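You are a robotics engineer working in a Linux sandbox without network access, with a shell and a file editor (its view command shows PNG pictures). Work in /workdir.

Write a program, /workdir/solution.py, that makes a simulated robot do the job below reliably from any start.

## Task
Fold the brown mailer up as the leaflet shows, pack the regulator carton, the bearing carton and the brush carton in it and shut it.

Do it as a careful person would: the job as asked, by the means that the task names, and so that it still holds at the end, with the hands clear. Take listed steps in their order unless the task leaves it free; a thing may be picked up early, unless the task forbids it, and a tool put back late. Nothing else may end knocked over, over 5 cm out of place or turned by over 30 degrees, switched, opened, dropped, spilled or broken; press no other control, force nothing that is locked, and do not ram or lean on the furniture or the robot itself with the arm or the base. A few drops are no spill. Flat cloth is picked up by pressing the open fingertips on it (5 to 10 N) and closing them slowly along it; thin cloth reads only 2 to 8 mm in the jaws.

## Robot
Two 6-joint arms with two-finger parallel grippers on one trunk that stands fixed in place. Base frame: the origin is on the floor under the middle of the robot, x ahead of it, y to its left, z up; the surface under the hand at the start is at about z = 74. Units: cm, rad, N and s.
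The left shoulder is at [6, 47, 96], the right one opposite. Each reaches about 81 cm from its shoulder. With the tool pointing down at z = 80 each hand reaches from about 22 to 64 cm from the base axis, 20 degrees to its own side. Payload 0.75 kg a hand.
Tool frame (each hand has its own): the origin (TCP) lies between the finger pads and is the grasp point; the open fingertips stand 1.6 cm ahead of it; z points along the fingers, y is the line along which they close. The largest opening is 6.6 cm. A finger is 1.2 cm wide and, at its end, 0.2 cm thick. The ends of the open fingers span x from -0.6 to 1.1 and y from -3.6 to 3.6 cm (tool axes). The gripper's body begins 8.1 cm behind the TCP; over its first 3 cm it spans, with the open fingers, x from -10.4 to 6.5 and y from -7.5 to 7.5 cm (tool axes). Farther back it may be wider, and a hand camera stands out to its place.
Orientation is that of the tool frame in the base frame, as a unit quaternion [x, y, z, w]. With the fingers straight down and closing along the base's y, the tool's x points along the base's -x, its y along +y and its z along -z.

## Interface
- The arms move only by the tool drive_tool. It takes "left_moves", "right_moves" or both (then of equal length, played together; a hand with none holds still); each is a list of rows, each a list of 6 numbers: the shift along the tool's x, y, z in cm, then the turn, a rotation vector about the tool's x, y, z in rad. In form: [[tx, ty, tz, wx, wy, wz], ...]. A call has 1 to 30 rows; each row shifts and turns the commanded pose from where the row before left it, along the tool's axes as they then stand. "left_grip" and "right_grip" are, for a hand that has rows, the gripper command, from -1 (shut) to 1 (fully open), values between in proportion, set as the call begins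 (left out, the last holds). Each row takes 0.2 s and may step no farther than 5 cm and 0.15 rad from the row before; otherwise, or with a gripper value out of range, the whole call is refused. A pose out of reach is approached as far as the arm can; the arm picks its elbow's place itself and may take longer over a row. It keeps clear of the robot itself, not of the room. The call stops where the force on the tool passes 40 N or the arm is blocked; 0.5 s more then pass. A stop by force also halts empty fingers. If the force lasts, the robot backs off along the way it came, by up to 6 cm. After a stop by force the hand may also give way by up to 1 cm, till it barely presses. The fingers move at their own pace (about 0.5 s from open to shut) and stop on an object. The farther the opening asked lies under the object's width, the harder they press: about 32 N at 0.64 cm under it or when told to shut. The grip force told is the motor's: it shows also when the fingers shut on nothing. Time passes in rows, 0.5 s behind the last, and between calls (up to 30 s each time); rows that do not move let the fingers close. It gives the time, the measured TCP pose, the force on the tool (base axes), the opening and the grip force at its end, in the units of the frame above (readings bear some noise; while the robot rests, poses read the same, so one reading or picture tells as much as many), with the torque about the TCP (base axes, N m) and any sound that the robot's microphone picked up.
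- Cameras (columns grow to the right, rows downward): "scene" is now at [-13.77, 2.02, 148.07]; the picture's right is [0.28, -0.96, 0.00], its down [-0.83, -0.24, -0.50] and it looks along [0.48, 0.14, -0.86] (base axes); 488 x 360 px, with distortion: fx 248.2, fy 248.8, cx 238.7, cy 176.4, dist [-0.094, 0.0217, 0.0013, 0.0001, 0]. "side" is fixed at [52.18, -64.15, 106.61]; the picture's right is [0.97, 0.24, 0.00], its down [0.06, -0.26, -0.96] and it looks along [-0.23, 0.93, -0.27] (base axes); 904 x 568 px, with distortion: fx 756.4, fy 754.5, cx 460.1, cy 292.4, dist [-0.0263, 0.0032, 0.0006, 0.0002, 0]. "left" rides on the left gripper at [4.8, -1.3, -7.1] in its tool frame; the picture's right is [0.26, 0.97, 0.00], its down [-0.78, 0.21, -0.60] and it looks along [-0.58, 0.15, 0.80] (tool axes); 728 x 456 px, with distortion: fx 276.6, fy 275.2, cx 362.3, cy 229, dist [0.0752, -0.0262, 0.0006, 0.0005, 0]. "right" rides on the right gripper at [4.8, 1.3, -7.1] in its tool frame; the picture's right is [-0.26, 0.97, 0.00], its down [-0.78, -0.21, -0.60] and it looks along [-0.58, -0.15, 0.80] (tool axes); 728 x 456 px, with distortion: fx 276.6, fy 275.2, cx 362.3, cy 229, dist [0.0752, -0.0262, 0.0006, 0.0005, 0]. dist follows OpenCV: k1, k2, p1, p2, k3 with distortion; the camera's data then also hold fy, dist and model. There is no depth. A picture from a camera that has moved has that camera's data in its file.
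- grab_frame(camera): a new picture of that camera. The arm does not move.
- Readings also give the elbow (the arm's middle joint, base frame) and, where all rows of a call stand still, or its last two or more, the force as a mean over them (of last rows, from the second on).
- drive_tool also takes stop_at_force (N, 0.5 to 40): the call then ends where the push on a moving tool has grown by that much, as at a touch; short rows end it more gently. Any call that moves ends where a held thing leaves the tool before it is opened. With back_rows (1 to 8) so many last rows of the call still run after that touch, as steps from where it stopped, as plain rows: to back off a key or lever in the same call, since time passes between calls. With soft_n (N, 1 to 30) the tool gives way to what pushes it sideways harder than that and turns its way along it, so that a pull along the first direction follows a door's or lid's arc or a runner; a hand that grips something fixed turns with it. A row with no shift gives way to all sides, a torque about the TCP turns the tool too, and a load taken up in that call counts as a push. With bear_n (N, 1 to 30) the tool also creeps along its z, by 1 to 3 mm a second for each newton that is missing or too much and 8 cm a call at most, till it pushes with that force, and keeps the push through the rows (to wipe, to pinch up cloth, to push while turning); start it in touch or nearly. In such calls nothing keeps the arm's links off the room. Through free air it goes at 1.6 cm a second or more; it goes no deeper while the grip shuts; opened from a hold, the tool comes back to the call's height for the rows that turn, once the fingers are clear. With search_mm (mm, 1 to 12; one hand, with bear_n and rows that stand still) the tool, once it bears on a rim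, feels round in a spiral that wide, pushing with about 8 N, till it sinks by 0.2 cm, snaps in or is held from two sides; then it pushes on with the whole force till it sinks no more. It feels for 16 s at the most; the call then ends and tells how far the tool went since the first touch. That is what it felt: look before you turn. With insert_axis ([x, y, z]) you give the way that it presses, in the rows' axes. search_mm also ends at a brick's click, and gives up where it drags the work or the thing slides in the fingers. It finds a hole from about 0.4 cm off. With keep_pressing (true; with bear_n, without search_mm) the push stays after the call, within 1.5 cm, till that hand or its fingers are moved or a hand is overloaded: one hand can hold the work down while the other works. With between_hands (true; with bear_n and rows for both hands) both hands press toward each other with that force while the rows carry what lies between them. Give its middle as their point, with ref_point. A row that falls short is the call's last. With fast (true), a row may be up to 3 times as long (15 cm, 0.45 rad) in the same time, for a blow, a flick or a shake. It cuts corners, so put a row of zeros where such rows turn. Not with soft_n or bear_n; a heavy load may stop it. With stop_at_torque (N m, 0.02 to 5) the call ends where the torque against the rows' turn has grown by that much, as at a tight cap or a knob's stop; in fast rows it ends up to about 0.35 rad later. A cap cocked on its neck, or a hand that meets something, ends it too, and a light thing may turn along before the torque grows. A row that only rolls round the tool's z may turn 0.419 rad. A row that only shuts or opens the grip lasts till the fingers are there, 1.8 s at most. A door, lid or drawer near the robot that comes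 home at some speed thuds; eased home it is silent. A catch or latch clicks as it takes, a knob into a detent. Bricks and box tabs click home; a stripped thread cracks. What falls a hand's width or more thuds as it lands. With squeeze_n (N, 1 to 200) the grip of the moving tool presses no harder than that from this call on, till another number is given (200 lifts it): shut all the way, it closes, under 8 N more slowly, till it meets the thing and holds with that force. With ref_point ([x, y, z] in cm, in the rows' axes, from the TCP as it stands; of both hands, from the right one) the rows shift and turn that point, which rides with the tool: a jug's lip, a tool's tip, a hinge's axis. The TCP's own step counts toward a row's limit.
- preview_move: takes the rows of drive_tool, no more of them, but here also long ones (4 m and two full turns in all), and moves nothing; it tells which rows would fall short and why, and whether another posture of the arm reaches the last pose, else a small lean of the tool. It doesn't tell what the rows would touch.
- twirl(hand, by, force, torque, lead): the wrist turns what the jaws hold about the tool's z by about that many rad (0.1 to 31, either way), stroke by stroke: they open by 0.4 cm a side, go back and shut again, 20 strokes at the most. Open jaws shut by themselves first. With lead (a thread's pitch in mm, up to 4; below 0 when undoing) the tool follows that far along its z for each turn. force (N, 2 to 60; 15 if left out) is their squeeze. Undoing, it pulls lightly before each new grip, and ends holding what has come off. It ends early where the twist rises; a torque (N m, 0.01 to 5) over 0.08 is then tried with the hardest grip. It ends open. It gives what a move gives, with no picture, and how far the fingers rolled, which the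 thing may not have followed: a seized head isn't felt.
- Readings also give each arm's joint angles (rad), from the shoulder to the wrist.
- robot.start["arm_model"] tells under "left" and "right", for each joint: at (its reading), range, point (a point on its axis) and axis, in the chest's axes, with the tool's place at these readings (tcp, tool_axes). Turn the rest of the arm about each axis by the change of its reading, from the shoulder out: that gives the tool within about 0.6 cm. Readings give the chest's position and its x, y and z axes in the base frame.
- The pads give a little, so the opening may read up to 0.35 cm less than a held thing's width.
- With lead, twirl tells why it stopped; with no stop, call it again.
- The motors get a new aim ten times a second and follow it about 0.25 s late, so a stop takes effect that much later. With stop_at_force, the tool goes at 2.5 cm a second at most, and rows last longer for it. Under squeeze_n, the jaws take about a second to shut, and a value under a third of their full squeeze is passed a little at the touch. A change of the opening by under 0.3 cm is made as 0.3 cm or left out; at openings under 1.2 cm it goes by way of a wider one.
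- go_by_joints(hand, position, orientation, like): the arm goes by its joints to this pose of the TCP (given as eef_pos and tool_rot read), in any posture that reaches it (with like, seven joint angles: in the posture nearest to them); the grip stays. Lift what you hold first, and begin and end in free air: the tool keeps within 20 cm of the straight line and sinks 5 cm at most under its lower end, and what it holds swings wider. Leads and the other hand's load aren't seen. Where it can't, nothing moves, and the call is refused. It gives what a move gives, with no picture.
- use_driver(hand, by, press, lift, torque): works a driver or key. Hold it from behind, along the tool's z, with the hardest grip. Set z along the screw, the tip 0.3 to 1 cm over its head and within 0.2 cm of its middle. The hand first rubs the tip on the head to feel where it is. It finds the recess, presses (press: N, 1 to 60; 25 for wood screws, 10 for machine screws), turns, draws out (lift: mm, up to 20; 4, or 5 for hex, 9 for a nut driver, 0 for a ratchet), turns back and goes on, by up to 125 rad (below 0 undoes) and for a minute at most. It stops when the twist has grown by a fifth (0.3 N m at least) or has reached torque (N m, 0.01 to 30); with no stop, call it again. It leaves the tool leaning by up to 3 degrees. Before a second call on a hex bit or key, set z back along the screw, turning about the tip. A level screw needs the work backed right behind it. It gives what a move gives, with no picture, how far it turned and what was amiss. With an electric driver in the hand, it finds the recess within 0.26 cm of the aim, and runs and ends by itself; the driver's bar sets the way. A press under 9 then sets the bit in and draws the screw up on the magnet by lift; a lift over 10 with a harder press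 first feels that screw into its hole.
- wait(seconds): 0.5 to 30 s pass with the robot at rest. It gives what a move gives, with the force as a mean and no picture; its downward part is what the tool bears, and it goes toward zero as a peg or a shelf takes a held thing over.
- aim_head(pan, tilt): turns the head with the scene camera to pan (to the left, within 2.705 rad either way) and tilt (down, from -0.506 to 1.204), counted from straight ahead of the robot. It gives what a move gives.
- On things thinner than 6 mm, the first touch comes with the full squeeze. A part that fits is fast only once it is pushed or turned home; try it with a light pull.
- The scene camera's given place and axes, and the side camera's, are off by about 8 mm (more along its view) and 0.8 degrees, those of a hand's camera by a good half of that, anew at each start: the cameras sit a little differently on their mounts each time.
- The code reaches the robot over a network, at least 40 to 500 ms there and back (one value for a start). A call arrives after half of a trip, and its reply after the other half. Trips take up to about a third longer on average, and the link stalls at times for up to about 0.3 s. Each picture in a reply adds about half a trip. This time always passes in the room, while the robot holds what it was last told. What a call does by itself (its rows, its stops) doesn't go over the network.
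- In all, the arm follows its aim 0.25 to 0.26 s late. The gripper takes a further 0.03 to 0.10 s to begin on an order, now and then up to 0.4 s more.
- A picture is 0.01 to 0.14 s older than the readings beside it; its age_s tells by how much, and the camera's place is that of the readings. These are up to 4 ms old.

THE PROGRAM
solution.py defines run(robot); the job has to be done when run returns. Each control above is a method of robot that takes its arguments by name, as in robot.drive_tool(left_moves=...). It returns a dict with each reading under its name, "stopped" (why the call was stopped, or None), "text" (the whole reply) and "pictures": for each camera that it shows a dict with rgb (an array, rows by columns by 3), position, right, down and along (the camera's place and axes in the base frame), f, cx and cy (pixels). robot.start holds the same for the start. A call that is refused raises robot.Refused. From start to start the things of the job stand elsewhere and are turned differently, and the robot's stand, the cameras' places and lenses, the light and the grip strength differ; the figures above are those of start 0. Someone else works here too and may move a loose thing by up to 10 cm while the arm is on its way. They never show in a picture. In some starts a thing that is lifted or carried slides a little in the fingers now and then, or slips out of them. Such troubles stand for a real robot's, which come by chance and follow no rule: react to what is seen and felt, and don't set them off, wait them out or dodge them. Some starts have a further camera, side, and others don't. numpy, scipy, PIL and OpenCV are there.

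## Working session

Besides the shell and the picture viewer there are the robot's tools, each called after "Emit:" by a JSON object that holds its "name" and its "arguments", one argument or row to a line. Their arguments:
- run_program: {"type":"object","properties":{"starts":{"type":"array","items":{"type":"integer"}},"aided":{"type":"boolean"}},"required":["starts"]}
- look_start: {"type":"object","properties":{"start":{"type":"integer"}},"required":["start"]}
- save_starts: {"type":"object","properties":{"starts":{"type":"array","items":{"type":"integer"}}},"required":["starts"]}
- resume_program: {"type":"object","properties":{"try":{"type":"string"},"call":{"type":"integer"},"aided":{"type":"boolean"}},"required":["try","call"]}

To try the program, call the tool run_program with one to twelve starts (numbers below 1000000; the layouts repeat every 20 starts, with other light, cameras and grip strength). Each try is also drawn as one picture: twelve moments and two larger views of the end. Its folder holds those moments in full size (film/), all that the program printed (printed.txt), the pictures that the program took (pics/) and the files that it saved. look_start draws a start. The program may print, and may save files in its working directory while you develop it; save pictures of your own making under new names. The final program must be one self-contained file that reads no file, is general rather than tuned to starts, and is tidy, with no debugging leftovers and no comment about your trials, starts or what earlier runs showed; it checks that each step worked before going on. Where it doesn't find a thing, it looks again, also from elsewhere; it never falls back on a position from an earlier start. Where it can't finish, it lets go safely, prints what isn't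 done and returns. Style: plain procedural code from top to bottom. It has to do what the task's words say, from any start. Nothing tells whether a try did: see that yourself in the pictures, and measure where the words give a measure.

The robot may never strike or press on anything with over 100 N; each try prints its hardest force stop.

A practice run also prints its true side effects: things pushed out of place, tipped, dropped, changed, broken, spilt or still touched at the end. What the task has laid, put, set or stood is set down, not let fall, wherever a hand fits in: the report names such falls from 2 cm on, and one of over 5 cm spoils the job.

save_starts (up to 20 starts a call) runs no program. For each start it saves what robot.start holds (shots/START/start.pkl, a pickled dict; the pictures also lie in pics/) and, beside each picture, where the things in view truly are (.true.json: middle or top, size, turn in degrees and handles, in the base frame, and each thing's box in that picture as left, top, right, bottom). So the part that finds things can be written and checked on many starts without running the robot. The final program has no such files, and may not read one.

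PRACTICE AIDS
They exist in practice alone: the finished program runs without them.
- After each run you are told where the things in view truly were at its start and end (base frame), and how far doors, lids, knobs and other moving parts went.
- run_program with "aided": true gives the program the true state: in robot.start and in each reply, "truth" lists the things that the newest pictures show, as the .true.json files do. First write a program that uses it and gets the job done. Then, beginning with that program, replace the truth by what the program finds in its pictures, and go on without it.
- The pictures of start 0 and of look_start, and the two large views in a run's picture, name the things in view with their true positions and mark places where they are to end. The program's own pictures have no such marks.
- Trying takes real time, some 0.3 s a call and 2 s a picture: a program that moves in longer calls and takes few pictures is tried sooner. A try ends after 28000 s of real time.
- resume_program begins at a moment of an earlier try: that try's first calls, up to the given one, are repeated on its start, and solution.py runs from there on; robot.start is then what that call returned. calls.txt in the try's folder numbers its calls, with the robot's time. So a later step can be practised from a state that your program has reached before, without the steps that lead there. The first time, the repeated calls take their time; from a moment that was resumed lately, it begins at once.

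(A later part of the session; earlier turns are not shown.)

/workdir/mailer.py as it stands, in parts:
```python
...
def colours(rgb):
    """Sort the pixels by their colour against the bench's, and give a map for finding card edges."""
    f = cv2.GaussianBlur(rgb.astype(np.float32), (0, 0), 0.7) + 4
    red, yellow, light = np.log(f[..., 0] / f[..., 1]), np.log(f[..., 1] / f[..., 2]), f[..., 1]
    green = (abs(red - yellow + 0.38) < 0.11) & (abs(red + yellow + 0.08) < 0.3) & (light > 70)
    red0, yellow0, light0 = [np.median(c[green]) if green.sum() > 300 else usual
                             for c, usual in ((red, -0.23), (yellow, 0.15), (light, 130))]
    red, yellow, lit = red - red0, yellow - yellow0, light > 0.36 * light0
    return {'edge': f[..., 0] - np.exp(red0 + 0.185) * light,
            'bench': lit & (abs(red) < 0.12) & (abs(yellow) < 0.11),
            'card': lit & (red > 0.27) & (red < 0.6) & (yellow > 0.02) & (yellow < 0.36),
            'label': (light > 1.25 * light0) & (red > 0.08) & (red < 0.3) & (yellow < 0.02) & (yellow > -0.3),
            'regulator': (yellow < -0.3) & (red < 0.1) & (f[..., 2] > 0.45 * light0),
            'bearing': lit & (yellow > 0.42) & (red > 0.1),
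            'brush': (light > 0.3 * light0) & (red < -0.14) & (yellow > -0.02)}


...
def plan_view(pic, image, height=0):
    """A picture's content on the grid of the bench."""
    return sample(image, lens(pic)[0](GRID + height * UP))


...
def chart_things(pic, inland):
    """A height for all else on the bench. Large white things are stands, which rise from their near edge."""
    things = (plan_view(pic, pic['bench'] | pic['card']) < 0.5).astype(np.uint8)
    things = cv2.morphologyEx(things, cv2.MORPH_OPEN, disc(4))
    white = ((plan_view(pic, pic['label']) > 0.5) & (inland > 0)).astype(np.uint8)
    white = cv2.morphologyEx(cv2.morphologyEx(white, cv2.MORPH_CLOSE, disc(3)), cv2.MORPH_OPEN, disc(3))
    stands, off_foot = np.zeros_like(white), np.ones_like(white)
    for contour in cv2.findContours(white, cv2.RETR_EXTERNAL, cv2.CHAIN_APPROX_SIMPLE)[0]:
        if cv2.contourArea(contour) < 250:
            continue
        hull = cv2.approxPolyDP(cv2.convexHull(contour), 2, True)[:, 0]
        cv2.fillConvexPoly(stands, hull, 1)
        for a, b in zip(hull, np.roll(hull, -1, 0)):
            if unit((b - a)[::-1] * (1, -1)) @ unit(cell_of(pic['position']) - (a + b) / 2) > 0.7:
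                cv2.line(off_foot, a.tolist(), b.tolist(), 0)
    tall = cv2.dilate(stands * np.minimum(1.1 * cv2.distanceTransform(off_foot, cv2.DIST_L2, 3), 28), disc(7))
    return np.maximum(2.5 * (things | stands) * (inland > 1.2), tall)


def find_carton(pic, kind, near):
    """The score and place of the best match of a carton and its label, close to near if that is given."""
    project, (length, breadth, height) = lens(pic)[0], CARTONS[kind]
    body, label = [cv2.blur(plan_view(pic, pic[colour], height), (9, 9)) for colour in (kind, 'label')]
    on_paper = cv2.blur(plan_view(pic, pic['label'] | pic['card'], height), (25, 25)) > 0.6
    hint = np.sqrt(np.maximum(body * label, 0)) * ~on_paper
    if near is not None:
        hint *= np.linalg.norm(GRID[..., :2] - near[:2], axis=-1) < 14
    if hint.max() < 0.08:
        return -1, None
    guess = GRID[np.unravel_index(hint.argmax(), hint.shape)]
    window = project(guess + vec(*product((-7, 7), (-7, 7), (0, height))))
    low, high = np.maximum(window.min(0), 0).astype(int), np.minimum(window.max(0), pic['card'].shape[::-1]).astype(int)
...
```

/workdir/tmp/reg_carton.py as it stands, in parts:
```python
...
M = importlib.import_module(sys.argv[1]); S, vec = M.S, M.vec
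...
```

```bash
cd /workdir && sed -n 1320,1720p mailer.py
```

```text
def pry(h, panel):
    """See to it that the front wall or an inner wall stands off the bench."""
    (edge, out, _, mount, aside), spare = EDGES[panel], SPARE
    for _ in range(6):
        glance(h, {'back': 8, 'lid': 3, 'tuck': 10, panel: 12})
        if S['angles'][panel] > PRIED:
            return
        if panel != 'front' and inland(SIDE[h] * 21.6, -3.5, S['place']) < -1.6:
            bend_overhang(h)
        else:
            goto(h, at(edge - 3 * out + 7 * UP, leaning(out, 0, mount, aside)), OPEN)
            spare = rock(h, panel, spare)
    raise Stuck(f'the {panel.replace("_", " ")} wall does not come off the bench')


def scoop(h, panel, hinge, R, depth):
    """Get an open finger under a pried panel, push it upright and pinch it depth below its edge."""
    _, out, length, _, _ = EDGES[panel]
    first = S['angles'][panel]
    drop = np.clip(length * sin(first) - 0.6, 0.8, 1.6)

    def by_edge(a, spare):
        return at(hinge + out * (length * cos(a) + spare - OPEN / 2) + UP * max(0.6, length * sin(a) - drop), R)

    goto(h, lifted(by_edge(first, 1.0), 6), OPEN)
    descend(h, by_edge(first, 1.0), (2, 0))
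    move(h, [by_edge(a, np.interp(a, (50, 76), (-0.5, 0.2))) for a in np.linspace(first, 76, 9)], step=0.7)
    grip = at(hinge + UP * (length - depth), R)
    move(h, [at(hinge + UP * (length - drop - 0.3), R), grip], 2.4, step=0.7)
    if pinch(h, grip, 4):
        return True
    move(h, [tip(h)] * 3 + [lifted(tip(h), 5)], OPEN, free=True)
    return False


# ---------------------------------------------------------------- bringing the blank into place

def hold_down(h, u, v, R, force=32):
    move(h, [at(vec(u, v, 3), R), at(vec(u, v, 1.2), R)], SHUT, free=True)
    move(h, [at(vec(u, v, 0.5), R, -8 * UP)], step=0.4)
    press(h, -force * UP)


def steady(h):
    """Hold the flat blank down at the best of the points that the hand reaches."""
    points = [(14, -3), (14, 3), (6, -3), (6, 3), (0, -3), (3, -10), (-2, -10)]
    ways = product(points, (15, 25, 32, 38, 44), (0, 20, -20, 40, -40), (90, 60, 120, 30, 0))
    for (u, v), tilt, aside, roll in sorted(ways, key=lambda way: 12 * points.index(way[0]) + way[1] + abs(way[2]) / 4):
        p = at(vec(u, v, 0.3), np.eye(3))[0]
        away = turn(UP, aside) @ unit((p - shoulder(h)) * (1, 1, 0))
        R = pointing(UP * cos(tilt) - away * sin(tilt), away) @ rz(np.radians(roll))
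        if (reaches(h, (p, R), 2.5) and headroom((p, R)) > 0.8
                and value_at(p + 2 * vec(U, -U, V, -V), S['heights']).max() < 1):
            goto(h, lifted((p, R), 8.7), SHUT)
            hold_down(h, u, v, rz(S['place'][2]).T @ R, 28)
            return
    raise Stuck('there is no place to hold the blank down')


def haul(h, grip, stops, lift):
    """Slide the mailer through these places by a part that the hand pinches."""
    path = []
    for goal in stops:
        for place in np.linspace(S['place'], goal, 2 + int(abs(goal - S['place'])[2] / 0.15))[1:]:
            S['place'] = place
            path.append(at(grip[0] + lift * UP, grip[1]))
    move(h, path + [at(*grip)] * 3, step=1.2)
    unsure(1.5, 0.1)


def drag(goal, arrived):
    """Move the blank toward a place by its right inner wall, until arrived() says that it will do."""
    h = 'right'
    for _ in range(4):
        if arrived():
            return
        pry(h, 'right_inner')
        grip = by_inner_wall(h, -1.2, 42, 4.9)
        goto(h, at(*by_inner_wall(h, -1.2, 50, 11)), OPEN)
        move(h, [at(*by_inner_wall(h, -1.2, 42, 8.5))], free=True)
        move(h, [at(*grip)], step=1.2)
        if pinch(h, aim(h)):
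            haul(h, grip, [goal], 0.3)
        move(h, [at(*by_inner_wall(h, -1.2, 35, 4.9))] * 2)
        move(h, [aim(h)] * 3 + [at(*by_inner_wall(h, -1.2, 42, 11))], 4, free=True)
        search({'right_inner': 8})
    if not arrived() and not is_at(goal):
        raise Stuck('the blank does not come to where the hands can fold it')


def tuck_in_reach():
    return all(reaches('left', at(p, leaning(V, 0, U)), 2) for p in (vec(-2, 27, 0), vec(4.3, 27.3, 1)))


def by_tuck(a, u, lean, length=TUCK_V - WALL_V, r=3.1):
    """A pinch on the tuck flap from above, with back wall and lid raised together by a."""
    hinge = vec(u, WALL_V + length * cos(a), MID_CARD + length * sin(a))
    return hinge + r * vec(0, -sin(lean), cos(lean)), turn(U, lean) @ leaning(V, 0, U)


def take_flat_tuck():
    """Pry the tuck flap up and pinch it with the left hand, while the right one holds the blank."""
    before, spare, taken = S['place'], SPARE, False
    steady('right')
    for _ in range(7):
        glance('left', {'tuck': 12}, pose=(EDGES['tuck'][0] + vec(0, -3, 9), leaning(V, 5, U)))
        if np.linalg.norm(S['place'] - before) > 3:
            break
        if S['angles']['tuck'] < PRIED:
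            spare = rock('left', 'tuck', spare)
            continue
        taken = scoop('left', 'tuck', vec(4.3, TUCK_V, MID_CARD), leaning(V, 0, U), 3.7)
        if taken:
            break
    lift_off('right', 6)
    goto('right', parked('right'))
    return taken


def fetch_blank():
    """Draw the blank to the robot by its tuck flap and keep hold of that."""
    h = 'left'
    for _ in range(4):
        drag(HANDY, tuck_in_reach)
        if take_flat_tuck():
            move(h, [at(*by_tuck(15, 4.3, 5))], step=1)
            haul(h, by_tuck(15, 4.3, 5), [vec(*NEAR[:2], S['place'][2]), NEAR], 0)
            if pinches_card(h):
                S['angles'].update(back=8, lid=6, tuck=80)
                return
            S['angles']['tuck'] = 30
            move(h, [tip(h)] * 3 + [lifted(tip(h), 8)], OPEN, free=True)
        goto(h, parked(h), OPEN)
        clear_bench()
    raise Stuck('the tuck flap cannot be taken')


def place_blank():
    """Raise the back wall by the tuck flap, then slide the blank to the folding place.

    A pull along the lid keeps it straight, so that only the back wall's crease gives.
    """
    h, holder = 'left', 'right'
    sight('scene', {'back': 4, 'lid': 6}, skip=('tuck',))
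    goto(holder, at(vec(19, 0, 9), tool(holder, 0, 42)), OPEN)
    sight(holder, {'back': 4, 'lid': 6}, skip=('tuck',))
    hold_down(holder, 13.5, 1.5, tool(holder, 0, 42))
    u, lean = local_tip(h)[0], 5
    for a, new_lean, pull in ([(a, 0, 4) for a in range(26, 104, 11)]
                              + [(114, 9, 4), (125, 20, 4), (105, 8, 3), (85, 10, 2), (75, 18, 2), (66, 24, 0)]):
        length, lean = np.linalg.norm(local_tip(h)[1:] - by_tuck(0, 0, lean, 0)[0][1:]), new_lean
        move(h, [at(*by_tuck(a, u, lean, length), pull * vec(0, cos(a), sin(a)))], step=1.5)
    lift_off(holder, 8)
    goto(holder, (vec(*S['folding'][:2], 91) - (2, 21, 0), SQUARE @ tool(holder, 0, 28, 90)), OPEN)
    if pinches_card(h):
        haul(h, by_tuck(66, u, 26, length), [S['folding'] + (0.6, 0, 0)], 0.2)  # the lid gives a little
    move(h, [aim(h)] * 3 + [at(*by_tuck(66, u, 28, length, 8.5))], OPEN, free=True)
    S['angles'].update(back=52, lid=2, tuck=15)
    goto(h, at(vec(-12, 2, 24), tool(h, 0, 24, 45)))
    loose, doubts = {'back': 8, 'lid': 5, 'tuck': 20}, [{'back': 30}, {'back': 10}]
    if not sight('scene', loose, doubts):
        search(loose, doubts)
    drag(S['folding'], room_all_round)


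def room_all_round():
    """Whether the blank lies at the folding place, with room for a gripper between it and the robot's beam."""
    off = S['place'] - S['folding']
    return np.linalg.norm(off * (1.5, 1, 20)) < 3 and S['place'][0] - 25 * abs(off[2]) > BEAM_X + 19


def hold_flat(h, u):
    """Hold the blank down by the side wall on the hand's own side."""
    glance(h, {'back': 6, 'lid': 3, 'tuck': 10})
    goto(h, at(vec(u + SIDE[h], 0, 8), tool(h, 10, 38)))
    hold_down(h, u, 0, tool(h, 10, 38))


def pry_panels():
    """Pry up the panels that are needed later, while all around them still lies flat.

    The right hand then goes on holding the blank down until the left ears are in.
    """
    hold_flat('left', -13)
    pry('right', 'right_inner')
    hold_flat('right', 14.8)
    lift_off('left', 8)
    pry('left', 'left_inner')
    pry('left', 'front')


# ---------------------------------------------------------------- front and back walls, ears

# A crease springs back by some 65 degrees, so each wall and ear is folded far past upright.

def on_wall(side, a, r, u, off):
    """A point r up the front (side -1) or back (side 1) wall at angle a, and off outside it."""
    return vec(u, side * (WALL_V + r * cos(a) + off * sin(a)), MID_CARD + r * sin(a) - off * cos(a))


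def into_wall(side, a):
    return vec(0, -side * sin(a), cos(a))


def crease(h, side, goal):
    """Press a wall that lies over the base on down to an angle, and tell whether it got there."""
    for force in (14, 22, 28) + (31,) * 10:
        p = local_tip(h)
        a = np.degrees(np.arctan2(p[2] - 0.35, side * p[1] - WALL_V))
        if a > goal:
            break
        press(h, rz(S['place'][2]) @ into_wall(side, a) * force)
        if np.linalg.norm(local_tip(h) - p) > 1.5:
            break
    return a > goal - 2


def overfold_back(goal):
    """Push the lid over to the front from behind, working down it to the back wall."""
    h, first = 'left', S['angles']['back'] - 2

    def way(a, r, tilt, u=-4.5, off=0.6):
        R = tool(h, np.interp(a, (48, 80), (-1, 12)), tilt, 90)
        return at(on_wall(1, a, r, u, off), R, into_wall(1, a) * max(0, a - 55) * 0.27 / r)

    _, behind, top = on_wall(1, first, 24, 0, 0) + (0, 0.9, 0.6)
    arc = [(65, 17, 78), (80, 17, 80), (95, 17, 80), (108, 17, 72), (120, 16, 62), (130, 13, 52), (136, 9.5, 40),
           (141, 6.8, 30)]
    goto(h, at(vec(-7, 5, 27), tool(h, 0, 60, 90)), SHUT)
    move(h, [at(vec(-5.5, behind, top + 4), tool(h, -5, 74, 90))], free=True)
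    move(h, [at(vec(-5.5, behind, top - 1.5), tool(h, -4, 76, 90)), way(first, 17, 78, off=2.5)], step=2, free=True)
    move(h, [way(first, 17, 78)] + [way(*point) for point in arc if point[0] > first], step=2)
    move(h, [way(147, 6.5, 25, off=0.35)], step=0.5)
    creased = crease(h, 1, goal)
    move(h, [tip(h)] + [way(*point) for point in arc[:0:-1]] + [way(72, 17, 78), way(72, 21, 70, -11, 2)],
         step=2, free=True)
    move(h, [at(vec(-17, 2, 23), tool(h, 0, 50, 90))], free=True)
    S['angles'].update(back=86, left_back_ear=-26, right_back_ear=-26)
    return creased


def fold_back():
    for goal in (155, 156, 157):
        creased = overfold_back(goal)
        glance('left', {'back': 10, 'front': 8, 'left_back_ear': 10}, [{'back': 70}, {'back': 50}])
        if S['angles']['back'] > (75 if creased else 88):
            return
    if S['angles']['back'] < 78:
        raise Stuck('the back wall does not stay up')


def reach_front(R):
    for pose in (at(vec(-20, -6, 20), tool('left', 0, 20, 60)), at(vec(-12, -9, 14), R)):
        goto('left', pose)


def raise_front():
    """Get an open finger under the pried front wall and push it past upright."""
    h, R = 'left', leaning(-V, 5, -U)
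    reach_front(R)
    goto(h, at(vec(4, -9, 8), R), OPEN)
    move(h, [at(vec(4, -10.15, 0.35), R, -3 * UP)], step=0.45)
    press(h, -4 * UP)
    level = local_tip(h)[2] - MID_CARD

    def way(a):
        r, off = np.interp(a, (0, 40, 80), (6.5, 6.2, 5.6)), np.interp(a, (40, 90), (0, 0.2))
        p = on_wall(-1, a, r, 4, off) + vec(0, 3, level + 0.2 * (1 - cos(a)))
        return at(p, R, np.interp(a, (30, 60), (4, 0)) * V)

    move(h, [(*way(0)[:2], way(0)[2] - 4 * UP)] + [way(a) for a in range(8, 41, 8)], step=0.5)
    move(h, [way(a) for a in np.linspace(40, 110, 9)[1:]], step=1.2)
    move(h, [way(a) for a in range(100, 49, -10)] + [lifted(way(45), 6)], free=True)


def overfold_front(goal):
    h, R = 'left', leaning(-V, 12, -U)

    def way(a, off=0.5):
        return at(on_wall(-1, a, 6, 4, off), R, into_wall(-1, a) * (a - 50) * 0.045)

    goto(h, at(vec(4, -13, 9.5), R), SHUT)
    move(h, [at(vec(4, v, z), R) for v, z in ((-13, 3), (-11.2, 3), (-9.6, 4.6))]
         + [way(a) for a in range(80, 141, 10)], step=1.5)
    move(h, [way(148, off=0.3)], step=0.5)
    crease(h, -1, goal)
    move(h, [tip(h)] + [way(a) for a in range(140, 69, -10)] + [at(vec(4, -10, 10), R)], step=1.5, free=True)
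    S['angles'].update(front=82, left_front_ear=-6, right_front_ear=-6)


def fold_front():
    for goal in (146, 149, 152):
        if S['angles']['front'] < 35:
            if S['angles']['front'] < PRIED:
                pry('left', 'front')
            raise_front()
        else:
            reach_front(leaning(-V, 12, -U))
        overfold_front(goal)
        glance('left', {'back': 6, 'front': 6, 'left_back_ear': 10, 'left_front_ear': 8},
               [{'front': a} for a in (55, 25, 5)])
        if S['angles']['front'] > 74:
            return
    raise Stuck('the front wall does not stay up')


def push_ear(h, side):
    """Swing an ear of the front (side -1) or back (side 1) wall in, and tell whether the finger got round.

    The finger pushes low, so that the wall stays up.
    """
    s, z = SIDE[h], 3.4 if side > 0 else 2.9

    def way(a, r=4.3, off=0.75):
        def blend(*values):
            return np.interp(a, (-20, 30, 90, 120, 160), values)

        R = (tool(h, blend(-2, 5, -10, -14, -15), blend(52, 58, 58, 58, 58), 76) if side > 0 else
             tool(h, blend(-13, -20, -10, 0, 8), blend(44, 48, 54, 57, 54), blend(50, 60, 75, 80, 100)))
        v = 5.8 - r * sin(a) + off * cos(a) + z * blend(0.1, 0.1, 0.12, 0.25, 0.4)
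        return at(vec(s * (8.5 + r * cos(a) + off * sin(a)), side * v, z), R,
                  -vec(s * sin(a), side * cos(a), 0) * np.interp(a, (0, 155), (0, 2.5)))

    first = -42 if side > 0 else -20
    goto(h, lifted(way(-20, 11, 1 if side > 0 else -3), 5), SHUT)
    if not move(h, [way(first, 7.5, 1.5) if side > 0 else way(first, 9, 0), way(first, 4.4, 1.5)]):
        lift_off(h, 6)
        return False
    done = (move(h, [way(a) for a in (first, first / 2, *range(0, 121, 15))], step=1.0)
            and move(h, [way(a) for a in (135, 145, 160)], step=1.0))
    move(h, [way(a) for a in (140, 120, 100, 80)] + [lifted(way(80, 4, 9), 3)], step=1.5, free=True)
    return done


def fold_ears(h, walls):
    """Fold one side's ears in. walls holds the angles to which the walls sink in doing so."""
    ears = {h + '_back_ear': 1, h + '_front_ear': -1}
    for _ in range(3):
        for ear, side in ears.items():
            if S['angles'][ear] < 60 and push_ear(h, side):
                S['angles'][ear] = 86
        S['angles'].update(walls)
        glance(h, dict.fromkeys([*walls, *ears], 10), [{ear: a} for ear in ears for a in (35, -10)])
        if all(S['angles'][ear] > 60 for ear in ears):
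            return
    raise Stuck(f'the {h} ears do not stay in')


def hold_front(h):
    """Pinch the front wall, set it upright and press the mailer down by it."""
    s = SIDE[h]
    R, p = turn(V, s * 17) @ leaning(-V, 0, s * U), vec(s * 5, -WALL_V, 4.8)
    for _ in range(3):
        top = p - 3.4 * cos(S['angles']['front']) * V
        goto(h, at(top + vec(s * 2, 0, 9), R), 6)
        move(h, [at(top, R)], free=True)
        if pinch(h, at(p, R), 6):
            press(h, -18 * UP)
            S['angles']['front'] = 90
            return
        leave_front(h)
        glance(h, {'front': 10})
    raise Stuck('the front wall cannot be held')


def leave_front(h):
    move(h, [tip(h)] * 3 + [lifted(tip(h), 0, 6)], 3, free=True)


def fold_left_ears():
    fold_ears('left', {'back': 78, 'front': 68})


def fold_right_ears():
    hold_front('left')
    lift_off('right', 8)
    glance('right', {'back': 10, 'right_back_ear': 10, 'right_front_ear': 10})
    fold_ears('right', {'back': 66})


# ---------------------------------------------------------------- side walls

def raise_side(h):
    """Pinch the inner wall and bring the outer wall upright by it once, to crease it."""
    s, R = SIDE[h], turn(U, 9) @ leaning(SIDE[h] * U, 0, -V)

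    def way(a):
        return at(vec(s * (8.82 + 7.58 * cos(a)), -1.4, 4.33 + 7.58 * sin(a)), R)

    for _ in range(4):
        pry(h, h + '_inner')
        if scoop(h, h + '_inner', vec(s * 16.4, -1.4, MID_CARD), R, 2.6):
            move(h, [way(a) for a in (10, 25, 40, 55, 70, 80, 90)], step=1)
            move(h, [way(a) for a in (75, 60, 45)], step=1)
            move(h, [way(45)] * 3 + [at(vec(s * 16.2, -1.4, 15), R)], OPEN, free=True)
            S['angles'].update(side_angles(h, 40, 2, 33))
            return
        S['angles'][h + '_inner'] = 25
    raise Stuck(f'the {h} inner wall cannot be taken')
```

```bash
cd /workdir && sed -n 1720,2090p mailer.py
```

```text
    raise Stuck(f'the {h} inner wall cannot be taken')


def right_back(h):
    """Set the back wall just short of upright.

    Leaning more, it lifts its ear into the side wall's fold; leaning less, the lid's wing is in the way.
    """
    s = SIDE[h]

    def way(a, u=5.0):
        R = tool(h, np.interp(a, (50, 80), (-8, 10)), 82, 90)
        return at(on_wall(1, a, 20.5, s * u, 0.6), R, into_wall(1, a) * max(0, a - 60) * 0.012)

    for goal in (88.5, 90.5, 93):
        if S['angles']['back'] < 84.5:
            goto(h, at(vec(s * 24, 4, 22), tool(h, 0, 45, 90)), SHUT)
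            goto(h, way(52, 15))
            move(h, [way(a) for a in (52, 60, 75, 82)], step=2)
            move(h, [way(goal)], step=0.6)
            move(h, [way(82), way(76), way(70), way(70, 15)], step=2, free=True)
            goto(h, at(vec(s * 24, 2, 22), tool(h, 0, 45, 90)))
            S['angles']['back'] = 87
        glance(h, {'back': 6, **side_angles(h, 8, 8, 10)}, [{'back': 72}, side_angles(h, 90, 90, 90)])
        if S['angles']['back'] >= 84.5:
            return
    if S['angles']['back'] < 80:
        raise Stuck('the back wall does not stay upright')


def iron(h):
    """Push the side wall upright and press its top strip flat with the side of the shut fingers."""
    s = SIDE[h]

    def way(u, z, tilt=88, force=0):
        R = tool(h, -9, tilt, 90)
        return at(vec(s * u, -1.2, z) - R @ vec(1.7, 0, -2.4), R, force * vec(-s * (tilt - 58) / 110, 0, -1))

    goto(h, way(24, 13, 70), SHUT)
    move(h, [way(22, 8.5, 82), way(16, 9), way(12, 9.3), way(9.2, 8.9)], step=1.2, free=True)
    for point in ((8.7, 7.9, 88, 6), (8.5, 7.3, 86, 29), (8.5, 7.2, 70, 27), (8.5, 7.2, 60, 24)):
        if not move(h, [way(*point)], step=0.4):
            break
    move(h, [way(8.5, 8, 58), way(11, 10.5, 58), way(17, 13.5, 55), way(24, 15, 50)], step=2, free=True)


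def roll_side(h):
    """Roll the inner wall down inside with one finger, the other one outside, and press its tabs home."""
    s = SIDE[h]

    def way(u, z, tilt=0, jaws=OPEN, force=0):
        R = tool(h, 0, tilt, 178)
        return at(vec(s * u, -2.4, z) - across(R, s * U * cos(tilt) - UP * sin(tilt)) * jaws / 2, R, -force * UP)

    entry = [way(u, z, 17) for u, z in ((18, 13), (16, 11), (13, 9.6), (9, 8.8), (5, 7.4), (3.6, 6.6))]
    goto(h, at(vec(s * 24, -3, 17), tool(h, 0, 20, 120)))
    goto(h, entry[0], OPEN)
    move(h, entry[1:4], step=1.2, free=True)
    move(h, entry[4:], step=0.8)
    for u, z, tilt, jaws in ((3.6, 5.8, 12, 5.7), (4.2, 3.6, 6, 4.8), (5.0, 2.3, 2, 4.0), (5.8, 1.6, 0, 3.2)):
        move(h, [way(u, z, tilt, jaws)] * 2, jaws, step=0.7)
        if local_tip(h)[2] > z + 1.0 or width(h) > jaws + 0.35:
            move(h, [way(3.6, 5.8, 12)] + entry[::-1], OPEN, step=1.2, free=True)
            return
    z = local_tip(h)[2]
    clamp = way(7.9, z + 0.7, 0, 1)
    move(h, [way(7.0, z + 0.2, 0, 2), way(7.9, z + 0.5, 0, 1), clamp], SHUT)
    move(h, [clamp] * 2)
    move(h, [clamp] * 3, SHUT, squeeze_n=8)
    for rise in (0.2, -0.3, -0.8):
        if S['clicks'] < 2 and width(h) < 1.6:
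            move(h, [way(7.9, z + rise, 0, 1, 8)], step=0.3)
    move(h, [way(7.9, 2.2, 0, 1)] * 3, max(3.5, width(h) + 2), squeeze_n=200)
    move(h, [way(7.9, 6, 0, 1), at(vec(s * 8.4, -2.2, 10), turn(U, 9) @ tool(h, 0, 0, 178))], free=True)


def fold_side(h):
    """Fold a side wall over its ears until both its tabs have clicked into the base."""
    raise_side(h)
    S['clicks'] = 0
    for _ in range(4):
        right_back(h)
        for step in (iron, roll_side):
            step(h)
            if S['clicks'] >= 2:
                S['angles'].update(locked_side(h), back=88)
                return
        S['angles'].update(side_angles(h, 50, 45, 45))
    raise Stuck(f'the tabs of the {h} wall do not click in')


def fold_right_side():
    fold_side('right')


def fold_left_side():
    glance('right')
    hold_front('right')
    leave_front('left')
    fold_side('left')


def place_tray():
    """Draw the tray closer by its front wall, which the right hand still holds."""
    h = 'right'
    glance('left')
    goto('left', parked('left'))
    for _ in range(3):
        grip = local_pose(h)
        move(h, [tip(h)])
        haul(h, grip, [S['packing']], 0.25)
        leave_front(h)
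        glance(h, {'lid': 5})
        if is_at(S['packing']):
            break
        hold_front(h)
    else:
        raise Stuck('the tray does not come to where it can be packed')
    glance('left', {'lid': 5}, [{'tuck': 55}])
    if S['angles']['tuck'] > 35:
        straighten_tuck()


# ---------------------------------------------------------------- the lid

def on_lid(panel, p, R, force=(0, 0, 0), **angles):
    """A pose that is given on the flat blank and rides on a panel, the back wall being upright."""
    M, t = folded(panel, {'back': 90, **angles})
    return at(M @ p + t, M @ R, force)


def on_tuck(h, tuck, lid=0, u=4.5, force=(0, 0, 0)):
    return on_lid('tuck', vec(SIDE[h] * u, 26.7, MID_CARD), leaning(SIDE[h] * U, 90, -V), force, tuck=tuck, lid=lid)


def beside_lid(h):
    goto(h, at(vec(SIDE[h] * 24, 2, 21), tool(h, 0, 40)), OPEN)


def take_tuck(h):
    """Pinch the tuck flap from the side."""
    tuck, lid = S['angles']['tuck'], S['angles']['lid']
    beside_lid(h)
    goto(h, on_tuck(h, tuck, lid, 16))
    for u in (4.5, 3.7, 3):
        move(h, [on_tuck(h, tuck, lid, u)], OPEN, free=True)
        if pinch(h, aim(h)):
            return
    raise Stuck('the tuck flap cannot be taken from the side')


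def leave_tuck(h):
    tuck, lid = S['angles']['tuck'], S['angles']['lid']
    move(h, [on_tuck(h, tuck, lid, u) for u in (4.5, 4.5, 4.5, 17)], 4, free=True)


def straighten_tuck():
    """Bend back a tuck flap that hangs over the tray."""
    take_tuck('left')
    move('left', [on_tuck('left', a, force=-6 * UP) for a in (30, 15, 0, -12, -24, -10, 10)], step=1)
    S['angles'].update(lid=0, tuck=10)
    leave_tuck('left')
    beside_lid('left')
    check_tray('left')


def crease_tuck():
    """Fold the tuck flap with the left hand, which then keeps the lid steady by it."""
    chart_cartons()
    for h in ('right', 'left'):
        travel(h, watch_pose(h), OPEN)
        glance(h, {'lid': 5, 'tuck': 10})
    take_tuck('left')
    for angles in ((45, 60, 75, 90, 100, 112, 120), (90, 70, 45)):
        move('left', [on_tuck('left', a, force=-6 * UP) for a in angles], step=1)
    S['angles'].update(lid=0, tuck=45)


def fold_wing(h):
    """Swing a wing in with one finger, then squeeze it onto the lid against the other."""
    s, wing = SIDE[h], h + '_wing'
    R = leaning(s * U, 90, V)

    def way(a, jaws=OPEN, r=4.7):
        return on_lid('lid', vec(s * (7.7 + r * cos(a) + 0.3 * sin(a)), 19,
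                                 MID_CARD + r * sin(a) - 0.3 * cos(a) - jaws / 2), R)

    for _ in range(3):
        goto(h, way(-10, r=12), OPEN)
        move(h, [way(-22)], free=True)
        move(h, [way(a) for a in (-10, *range(0, 106, 15), 118)], step=0.8)
        for a, jaws in ((122, 4.9), (135, 3.9), (147, 3.0)):
            move(h, [way(a, jaws)] * 2, jaws, step=0.7)
        move(h, [on_lid('lid', vec(s * 3.2, 19, 0.5), R)] * 3, 1.0)
        move(h, [way(a) for a in (135, 110, 90, 75)], OPEN, step=1)
        move(h, [way(20, r=12)], free=True)
        S['angles'][wing] = 90
        reconsider(shoot('scene'), [{wing: 30}, {wing: 0}])
        if S['angles'][wing] > 60:
            return
    raise Stuck(f'the {h} wing does not stay folded')


def fold_wings():
    goto('right', at(vec(22, 2, 19), tool('right', 0, 50, 90)))
    fold_wing('right')
    take_tuck('right')
    leave_tuck('left')
    press('right', -6 * UP)
    fold_wing('left')


def dip_lid(dips):
    """Swing the lid to these angles by the tuck flap, which leads its wings into the tray, and let go."""
    for angles in dips:
        move('right', [on_tuck('right', 48, a, force=-3 * UP) for a in angles], step=1)
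    S['angles'].update(lid=dips[-1][-1], tuck=48)
    leave_tuck('right')
    S['angles'].update(lid=33, tuck=50)
    beside_lid('right')


def hold_rim():
    """Hold the tray down by the top of its left wall. The fingertips stop short of where the wing passes."""
    h, R = 'left', tool('left', -5, 58, 90)
    glance(h, {'lid': 6, 'tuck': 12})
    goto(h, at(vec(-18, -1, 13), R), SHUT)
    track(h, [at(vec(u, -1, z), R) for u, z in ((-10.5, 9), (-8.4, 8.3), (-8.3, 8.0))], step=1.5)
    move(h, [(*lifted(aim(h), -0.6), -5 * UP)], step=0.3)
    press(h, rz(S['place'][2]) @ vec(3, 0, -16))


def fork(lean):
    return turn(U, lean) @ tool('right', 0, 20, 90)


def outside(panel, v, lid, tuck=0, off=MID_CARD):
    """A point on the outer face of the lid or the tuck flap."""
    M, t = folded(panel, {'back': 90, 'lid': lid, 'tuck': tuck})
    return M @ vec(0, v, -off) + t


def tuck_in():
    """With one finger on the lid and one on the tuck flap, curl the flap and lead it behind the front wall."""
    h, jaws, low = 'right', 4.0, 3.4

    def way(lid, tuck, off=MID_CARD):
        front = outside('tuck', TUCK_V + low, lid, tuck, off)
        span = outside('lid', TUCK_V - np.sqrt(jaws ** 2 - (low * sin(tuck)) ** 2) + low * cos(tuck), lid) - front
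        lean = max(0, np.degrees(np.arctan2(span[2], span[1])))
        return at(front + vec(0, cos(lean), sin(lean)) * jaws / 2, fork(lean))

    glance(h, {'lid': 6, 'tuck': 12})
    beside_lid(h)
    hold_rim()
    S['place'] = S['place_for'][h]
    goto(h, at(vec(14, -3, 22), fork(0)), jaws)
    goto(h, way(33, 43, 3))
    track(h, [way(*point) for point in ((33, 43, 1), (33, 48), (33, 66), (35, 84), (38, 100), (42, 112), (47, 119),
                                        (54, 120), (62, 118), (70, 113))])
    move(h, [on_top(70, 12, jaws)], step=0.7)
    move('left', [tip('left'), lifted(tip('left'), 1.5, 2), lifted(tip('left'), 2, 8)], free=True)


def on_top(lid, lean=0, jaws=OPEN, force=0):
    """The rear finger on the lid near its front edge."""
    return at(outside('lid', 20, lid) - vec(0, cos(lean), sin(lean)) * jaws / 2, fork(lean), -force * UP)


def press_lid():
    h = 'right'
    move(h, [on_top(72)], OPEN, step=0.7)
    move(h, [on_top(a, force=3) for a in (80, 87, 92)], step=0.5)
    if tip(h)[0][2] < on_top(92)[0][2] + 1.2:
        move(h, [on_top(94, force=12)], step=0.3)
    lift_off(h, 5)


def tucked():
    """Whether the tuck flap is behind the front wall; left to itself, it would spring farther open."""
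    return S['angles']['lid'] > 56 and S['angles']['tuck'] > 85


def shut_lid():
    """Tuck the lid in and press it home; then see, with the hands clear, that it stays down."""
    dip_lid([(8, 16, 24, 32, 40, 50, 58, 66), (50, 40, 30)])
    for _ in range(4):
        if tucked():
            goto('right', lifted(on_top(66), 4), OPEN)
        else:
            tuck_in()
        press_lid()
        S['angles'].update(lid=90, tuck=90)
        goto('left', watch_pose('left'), OPEN)
        glance('right', {'lid': 12, 'tuck': 20},
               [{'lid': lid, 'tuck': tuck} for lid, tuck in ((78, 100), (66, 103), (60, 65), (50, 60), (35, 55))])
        if S['angles']['lid'] > 84:
            return
        if not tucked():
            take_tuck('right')
            dip_lid([(40, 30, 22)])
    raise Stuck('the lid does not stay shut')


# ---------------------------------------------------------------- the job

def begin(robot):
    S.clear()
    S.update(
        robot=robot, reading=robot.start,
        clicks=0,  # the clicks heard
        carrier=None,  # the hand that carries a carton
        offset={h: np.zeros(6) for h in SIDE},  # true joint angles less those read
        aim={}, lead={}, command={}, push={},  # for each hand, the last row of plan_rows()
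        estimate=np.zeros(33), covariance=np.diag(FIRST_SPREAD ** 2),  # see ERRORS_OF
        place=vec(0, 0, -np.pi / 2), angles=dict.fromkeys(PANELS, 0),  # the mailer and its folds
        place_for={},  # the mailer's place as each hand last saw it
        cartons={},  # the places of the cartons that are not packed yet
        inland=None, things=None, heights=np.zeros(GRID.shape[:2]),  # charts; heights has the cartons too
        folding=FOLDING, packing=PACKING)
    for h in SIDE:
        take_stock(h)


def let_go():
    """Set down a carton that is still in a hand, open both hands and lift them clear."""
    for h in SIDE:
        try:
            if S['carrier'] == h:
                move(h, [lifted(tip(h), TABLE + 0.6 - tip(h)[0][2])], step=0.5, stop_at_force=8)
            move(h, [tip(h)] * 3, min(OPEN, width(h) + 2), squeeze_n=200)
            lift_off(h, np.clip(TABLE + 12 - tip(h)[0][2], 3, 12))
        except Stuck as trouble:
            print(f'The {h} hand is not clear: {trouble}.')


STEPS = (
    ('find the mailer', survey),
    ('move the cartons out of its way', clear_bench),
    ('take the blank by its tuck flap', fetch_blank),
    ('bring it to the folding place', place_blank),
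    ('pry up its side and front panels', pry_panels),
    ('fold the back wall up', fold_back),
    ('fold the front wall up', fold_front),
    ('fold the left ears in', fold_left_ears),
    ('fold the right ears in', fold_right_ears),
    ('roll and lock the right wall', fold_right_side),
    ('roll and lock the left wall', fold_left_side),
    ('bring the tray to the packing place', place_tray),
    ('pack the regulator carton', lambda: pack('regulator')),
    ('pack the bearing carton', lambda: pack('bearing')),
    ('pack the brush carton', lambda: pack('brush')),
    ('fold the tuck flap', crease_tuck),
    ('fold the wings', fold_wings),
    ('shut the lid', shut_lid))


def run(robot):
    begin(robot)
    for number, (_, step) in enumerate(STEPS):
        try:
            step()
        except Exception as trouble:
            let_go()
            print(f'Stopped, because {trouble}. Not done:', '; '.join(what for what, _ in STEPS[number:]) + '.')
            return
    print('The mailer is folded, packed and shut.')
```

```bash
cd /workdir && cat devrun.py && cat tmp/reg_carton.py && cat sm.sh
```

```text
"""Logging wrapper round mailer.py for practice runs."""
import sys, pickle, glob, re, traceback, cv2, numpy as np
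sys.path.insert(0, '/workdir')
import mailer as M
from mailer import S
D = dict(calls=0, T={}, views=0, prev={}, last=None, file=None, time=0)
def note(*a):
    print(re.sub(r' +', ' ', ' '.join(str(np.round(x, 2) if isinstance(x, (np.ndarray, float)) else x) for x in a)).replace('[ ', '[').replace(' ]', ']'), file=D['file'], flush=True)
class Spy:
    def __init__(s, robot): s.robot, s.Refused, s.start = robot, robot.Refused, robot.start; s.see(robot.start)
    def see(s, r):
        if 'truth' in r: D['T'].update({t['name'].replace('brown mailer', '').strip(): t for t in r['truth']})
        D['time'] = r.get('time', D['time']); return r
    def __getattr__(s, name):
        def call(**a):
            try: r = getattr(s.robot, name)(**a)
            except s.Refused as e: note('REFUSED', where(), str(e)[:200]); raise
            D['calls'] += 1; return s.see(r)
        return call
def where(skip=('move', 'drive', 'goto', 'descend', 'press', 'lift_off', 'pinch', 'track', 'sight', 'locate', 'reconsider', 'shoot', '<lambda>', '<genexpr>', 'spy')):
    fs = [f for f in traceback.extract_stack() if f.filename.endswith('mailer.py')]; top = [f for f in fs if f.name not in skip] or fs
    return f'{top[-1].name}:{top[-1].lineno}' if top else ''
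def changes(all_=False):
    T = D['T']; out = ''
    if '' not in T: return ''
    m = T['']; p = [*m['centre'], m['yaw'], m['tilt']]
    if all_ or D['last'] is None or (np.abs(np.subtract(p, D['last'])) > (0.25, 0.25, 0.25, 0.9, 1.5)).any(): D['last'] = p; out = f'@{p[0]},{p[1]},{p[2]} {p[3]:.0f}/{p[4]:.0f} '
    for n, t in T.items():
        k = ''.join(w[0] for w in n.split())
        if 'now' in t and (abs(t['now'] - D['prev'].get(k, 0)) > 1.9 or all_ and abs(t['now']) > 1.5): D['prev'][k] = t['now']; out += f"{k}={t['now']:.0f} "
        if n.endswith(' carton') and np.abs(np.subtract(t['centre'], D['prev'].get(n, t['centre']))).max() > 0.4: out += f"{n[:3]}{t['centre']}{t['yaw']:.0f}/{t.get('tilt', 0):.0f} "; D['prev'][n] = t['centre']
        if n.endswith(' carton'): D['prev'].setdefault(n, t['centre'])
    return out
def wrap(name):
    def deco(f):
        g = getattr(M, name); setattr(M, name, lambda *a, **k: f(g, *a, **k))
    return deco
def save(pic, tag, draw):
    D['views'] += 1; im = pic['rgb'][:, :, ::-1].copy(); draw(im, M.lens(pic)[0]); cv2.putText(im, f"{D['views']} {tag} call {D['calls']}", (5, 20), 0, 0.6, (255, 255, 255), 2); cv2.imwrite(f"view_{D['views']:03d}.jpg", im)
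    return D['views']
def dump(pic, *extra):
    pickle.dump(({k: v for k, v in pic.items() if k not in ('edge', 'bench', 'card', 'label', *M.CARTONS)}, {k: S[k] for k in ('place', 'angles', 'estimate', 'covariance', 'offset', 'aim')}, D['T'], *extra), open(f"view_{D['views'] + 1:03d}.pkl", 'wb'))
def mailer_lines(im, project):
    for k in M.PANELS: cv2.polylines(im, [(project(M.rim_points(k, S['place'], S['angles'])) * 4).round().astype(np.int32)], True, (255, 255, 0), 1, cv2.LINE_AA, 2)
def instrument():
    @wrap('move')
    def _(f, h, path, *a, **k):
        n = D['calls']; goal = path[-1][0]; ok = f(h, path, *a, **k); r = S['reading']; B = M.rz(S['place'][2])
        extra = [l[:130] for l in r['text'].split('\n') if not re.match(r'stops so far|left_|right_|chest|head|time|(left|right) joints', l)]
        note(D['calls'], where(), h[0], M.local_tip(h).round(1), 'e', ((M.tip(h)[0] - goal) @ B).round(1), 'F', (r[h + '_contact_force'] @ B).round(0).astype(int), 'w', M.width(h), *(('M', (r[h + '_moment'] @ B)[:2]) if 'straddle' in where() else ()), changes(), *extra, *([] if ok else ['STOP']))
        for c in D.get('watch', ()): cv2.imwrite(f"w_{D['calls']:03d}_{c}.jpg", M.shoot(c)['rgb'][..., ::-1])
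        return ok
    @wrap('locate')
    def _(f, pic, loose, *a):
        dump(pic, loose, *a); ok = f(pic, loose, *a); T = D['T'].get(''); p = S['place'] * (1, 1, 57.3)
        note('  view', save(pic, pic['camera'], mailer_lines), where(), pic['camera'], '' if ok else 'REJECTED', f"wrong={100 * M.misfit(pic, M.lens(pic)[0], S['place'], S['angles']):.1f}", p, *[f"{k}={S['angles'][k]:.1f}" for k in loose], *(('err', p - M.vec(*T['centre'][:2], T['yaw'])) if T else ()), changes())
        return ok
    @wrap('reconsider')
    def _(f, pic, doubts):
        if not doubts: return False
        project, old = M.lens(pic)[0], dict(S['angles'])
        def agree(a):
            i = M.silhouette(project, S['place'], a, pic['card'].shape) > 0; return pic['card'][i].sum() - pic['bench'][i].sum()
        base = agree(old); changed = f(pic, doubts)
        note('  doubts', *([save(pic, 'doubt', mailer_lines)] if 'wing' in str(doubts) else []), where(), [round(float(100 * (agree({**old, **d}) / base - 1)), 1) for d in doubts], *(('CHANGED', {k: v for k, v in S['angles'].items() if v != old[k]}) if changed else ()))
        return changed
    @wrap('find_mailer')
    def _(f, pic, span):
        got = f(pic, span); note('  find_mailer', where(), float(got[0]), got[1] is not None and got[1] * (1, 1, 57.3)); return got
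    @wrap('find_carton')
    def _(f, pic, kind, near):
        dump(pic, kind, near); score, spot = f(pic, kind, near); T = D['T'].get(kind + ' carton')
        draw = lambda im, project: spot is None or cv2.polylines(im, [(cv2.convexHull(project(M.cuboid(kind, spot)).astype(np.float32)) * 4).astype(np.int32)], True, (0, 0, 255), 1, cv2.LINE_AA, 2)
        note('  view', save(pic, kind, draw), where(), pic['camera'], kind, float(score), spot is not None and spot * (1, 1, 57.3), 'true', T and (T['centre'], T['yaw'])); return score, spot
    @wrap('seen_in_tray')
    def _(f, h, kind):
        shoot = M.shoot; M.shoot = lambda c: (lambda p: (dump(p), save(p, 'tray', mailer_lines), p)[2])(shoot(c))
        try: area = f(h, kind)
        finally: M.shoot = shoot
        note('  view', D['views'], 'in tray', kind, float(area), changes()); return area
    @wrap('pick')
    def _(f, kind, job):
        note('  pick', kind, *[f'{k}={job[k]}' for k in ('hand', 'lean', 'mount', 'tilt')], job.get('goal')); ok = f(kind, job)
        if not ok: note('PICK FAILED')
        return ok
    @wrap('put')
    def _(f, *a):
        ok = f(*a)
        if not ok: note('CARTON LOST')
        return ok
def mark(n):
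    note('MARK', n, M.STEPS[n - 1][0], '| call', D['calls'], 't', D['time'], changes(True))
    pickle.dump(({k: v for k, v in S.items() if k != 'robot'}, {k: v for k, v in D.items() if k != 'file'}), open(f'mk_{n:02d}.pkl', 'wb'))
def resume(robot):
    key = lambda r: np.r_[r['left_eef_pos'], r['right_eef_pos']]; best = (0.6, None)
    for f in sorted(glob.glob('/workdir/runs/*/mk_*.pkl'), reverse=True):
        s, d = pickle.load(open(f, 'rb')); off = abs(key(s['reading']) - key(robot.start)).max()
        if abs(d['time'] - robot.start['time']) < 2 and off < best[0] - 0.005: best = off, f, s, d
    S.update(best[2]); D.update(best[3]); note('resumed', best[1]); return int(best[1][-6:-4])
def run(robot, until=99, then=None):
    D['file'] = open('log.txt', 'w'); instrument(); robot = Spy(robot); M.begin(robot)
    first = resume(robot) if robot.start['time'] > 1 else 0
    try:
        for n in range(first, min(until, len(M.STEPS))): M.STEPS[n][1](); mark(n + 1)
        if then: then()
    except Exception as e:
        note('FAILED', [(f.name, f.lineno) for f in traceback.extract_tb(e.__traceback__)][1:], repr(e)[:200]); M.let_go()
import sys, glob, pickle, cv2, numpy as np, importlib
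sys.path.insert(0, '/workdir'); sys.path.insert(0, '/workdir/old')
from multiprocessing import Pool
M = importlib.import_module(sys.argv[1]); S, vec = M.S, M.vec
def one(fn):
    d = pickle.load(open(fn, 'rb'))
    if len(d) != 5 or not isinstance(d[3], str): return []
    pic, st, T, kind, near = d; S.update(st); pic = {**pic, **M.colours(pic['rgb'])}; out = []
    for k in [kind] + ([c for c in M.CARTONS if c != kind] if near is not None and len(sys.argv) > 2 else []):
        t = T.get(k + ' carton'); score, spot = M.find_carton(pic, k, near); err = yaw = np.nan
        if t and spot is not None:
            err = np.linalg.norm(spot[:2] - t['centre'][:2]); per = 90 if k == 'bearing' else 180; yaw = abs((np.degrees(spot[2]) - t['yaw'] + per / 2) % per - per / 2)
        out.append((fn[5:-4].replace('/view_', ':'), pic['camera'], k, k == kind, round(float(score), 2), round(float(err), 1), round(float(yaw))if yaw == yaw else -1))
    return out
if __name__ == '__main__':
    cv2.setNumThreads(1)
    with Pool(2) as p: rows = sum(p.map(one, sorted(glob.glob('runs/07*/view_*.pkl') + glob.glob('runs/069*/view_*.pkl')), 8), [])
    pickle.dump(rows, open(f'tmp/reg_{sys.argv[1]}.pkl', 'wb'))
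    for scene in (True, False):
        for kind in M.CARTONS:
            A = np.array([r[4:] for r in rows if r[2] == kind and r[3] and (r[1] == 'scene') == scene]); G = A[A[:, 1] < 1.5]
            print('scene' if scene else 'hand', kind, len(A), len(G), 'score', np.percentile(G[:, 0], (0, 5, 25, 50, 100)).round(2), 'err', np.percentile(G[:, 1], (50, 95, 100)).round(1), 'yaw', np.percentile(G[:, 2], (50, 95, 100)).round(1))
    print('doubtful:', [r for r in rows if r[3] and (not r[5] < 1.5 or r[6] > 8 or r[4] < (0.03 if r[1] == 'scene' else 0.33)) and not ('073_start25' in r[0] and r[0][-3:] > '017')])
    print('false:', sorted([r for r in rows if not r[3] and r[5] > 2 and r[4] > 0.12], key=lambda r: -r[4])[:12])
#!/bin/bash
for d in runs/$1*; do echo "== $d"; grep -nE 'MARK|FAILED|REJECTED|CHANGED|LOST|STOP|REFUSED|in tray' $d/log.txt | sed -E 's/(MARK [0-9]+) [^|]*\|/\1/' | awk '/MARK/{n=$2; if (n<18) {m=m" "n":"$4; next}} {print substr($0,1,230)} END{print "marks" m}'; done; date
```

```bash
cd /workdir && cp mailer.py old/mailer_073.py && python - <<'E'
import re
s=open('mailer.py').read()
s=s.replace("""    red, yellow, lit = red - red0, yellow - yellow0, light > 0.36 * light0
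""","""    red, yellow, lit = red - red0, yellow - yellow0, light > 0.36 * light0
    neutral = (red > 0.08) & (red < 0.3) & (yellow < 0.02) & (yellow > -0.3)
""")
s=s.replace("""            'label': (light > 1.25 * light0) & (red > 0.08) & (red < 0.3) & (yellow < 0.02) & (yellow > -0.3),
""","""            'paper': neutral & (light > 1.25 * light0),
            'label': neutral & (light > 0.8 * light0),  # it may lie in the gripper's shadow
""")
s=s.replace("white = ((plan_view(pic, pic['label']) > 0.5)","white = ((plan_view(pic, pic['paper']) > 0.5)")
s=s.replace("plan_view(pic, pic['label'] | pic['card'], height), (25, 25))","plan_view(pic, pic['paper'] | pic['card'], height), (25, 25))")
open('mailer.py','w').write(s)
d=open('devrun.py').read()
d=d.replace("'card', 'label', *M.CARTONS","'card', 'label', 'paper', *M.CARTONS")
open('devrun.py','w').write(d)
E
diff old/mailer_073.py mailer.py; export OMP_NUM_THREADS=1 OPENBLAS_NUM_THREADS=1; time python tmp/reg_carton.py mailer neg
```

```text
458a459
>     neutral = (red > 0.08) & (red < 0.3) & (yellow < 0.02) & (yellow > -0.3)
462c463,464
<             'label': (light > 1.25 * light0) & (red > 0.08) & (red < 0.3) & (yellow < 0.02) & (yellow > -0.3),
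---
>             'paper': neutral & (light > 1.25 * light0),
>             'label': neutral & (light > 0.8 * light0),  # it may lie in the gripper's shadow
685c687
<     white = ((plan_view(pic, pic['label']) > 0.5) & (inland > 0)).astype(np.uint8)
---
>     white = ((plan_view(pic, pic['paper']) > 0.5) & (inland > 0)).astype(np.uint8)
704c706
<     on_paper = cv2.blur(plan_view(pic, pic['label'] | pic['card'], height), (25, 25)) > 0.6
---
>     on_paper = cv2.blur(plan_view(pic, pic['paper'] | pic['card'], height), (25, 25)) > 0.6
scene regulator 31 31 score [0.74 0.74 0.76 0.78 0.84] err [0.2 0.8 0.9] yaw [1. 2. 3.]
scene bearing 24 23 score [0.13 0.21 0.29 0.41 0.58] err [0.4 0.9 1.1] yaw [ 2.  11.7 14. ]
scene brush 26 23 score [0.05 0.11 0.22 0.33 0.5 ] err [0.5 0.9 1.4] yaw [1.  2.9 4. ]
hand regulator 100 98 score [0.07 0.52 0.69 0.76 0.89] err [0.2 0.9 1. ] yaw [0. 1. 2.]
hand bearing 69 69 score [0.6  0.71 0.77 0.8  0.87] err [0.3 0.9 1. ] yaw [0. 1. 3.]
hand brush 75 74 score [0.03 0.47 0.69 0.74 0.81] err [0.3 1.  1.3] yaw [0. 1. 3.]
doubtful: [('069_start8:054', 'left', 'brush', True, 0.16, 0.5, 0), ('069_start8:055', 'left', 'brush', True, 0.03, 0.3, 3), ('069_start8:056', 'scene', 'brush', True, 0.09, 5.9, 70), ('070_start21:013', 'scene', 'bearing', True, 0.44, 0.8, 9), ('070_start21:020', 'left', 'regulator', True, 0.18, 0.4, 0), ('070_start5:018', 'right', 'regulator', True, -1.0, nan, -1), ('070_start5:019', 'right', 'regulator', True, 0.22, 9.2, 86), ('070_start5:020', 'right', 'regulator', True, 0.07, 0.1, 1), ('070_start6:013', 'scene', 'bearing', True, 0.23, 0.8, 9), ('071_start10:013', 'scene', 'bearing', True, 0.2, 1.9, 8), ('071_start10:014', 'scene', 'brush', True, 0.14, 1.6, 1), ('071_start17:013', 'scene', 'bearing', True, 0.42, 0.3, 12), ('073_start20:013',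 'scene', 'bearing', True, 0.29, 1.1, 9), ('073_start20:063', 'scene', 'brush', True, -1.0, nan, -1), ('073_start20:064', 'right', 'brush', True, -0.26, 2.3, 32), ('073_start22:013', 'scene', 'bearing', True, 0.25, 0.1, 14)]
false: [('069_start4:016', 'right', 'brush', False, 0.38, 13.1, 77), ('070_start8:053', 'left', 'regulator', False, 0.33, 42.1, 60), ('070_start5:020', 'right', 'bearing', False, 0.3, 21.1, 1), ('070_start6:049', 'right', 'bearing', False, 0.3, 17.5, 30), ('073_start31:016', 'right', 'bearing', False, 0.3, 18.3, 16), ('071_start10:047', 'right', 'bearing', False, 0.29, 27.7, 0), ('070_start5:017', 'right', 'bearing', False, 0.28, 20.7, 4), ('071_start14:055', 'right', 'bearing', False, 0.28, 34.0, 8), ('073_start31:017', 'right', 'bearing', False, 0.27, 18.3, 12), ('070_start5:019', 'right', 'bearing', False, 0.26, 20.6, 5), ('070_start5:057', 'right', 'bearing', False, 0.25, 34.6, 37), ('070_start6:048', 'right', 'bearing', False, 0.25, 9.8, 10)]
real	2m28.339s
user	4m45.084s
sys	0m0.989s
```

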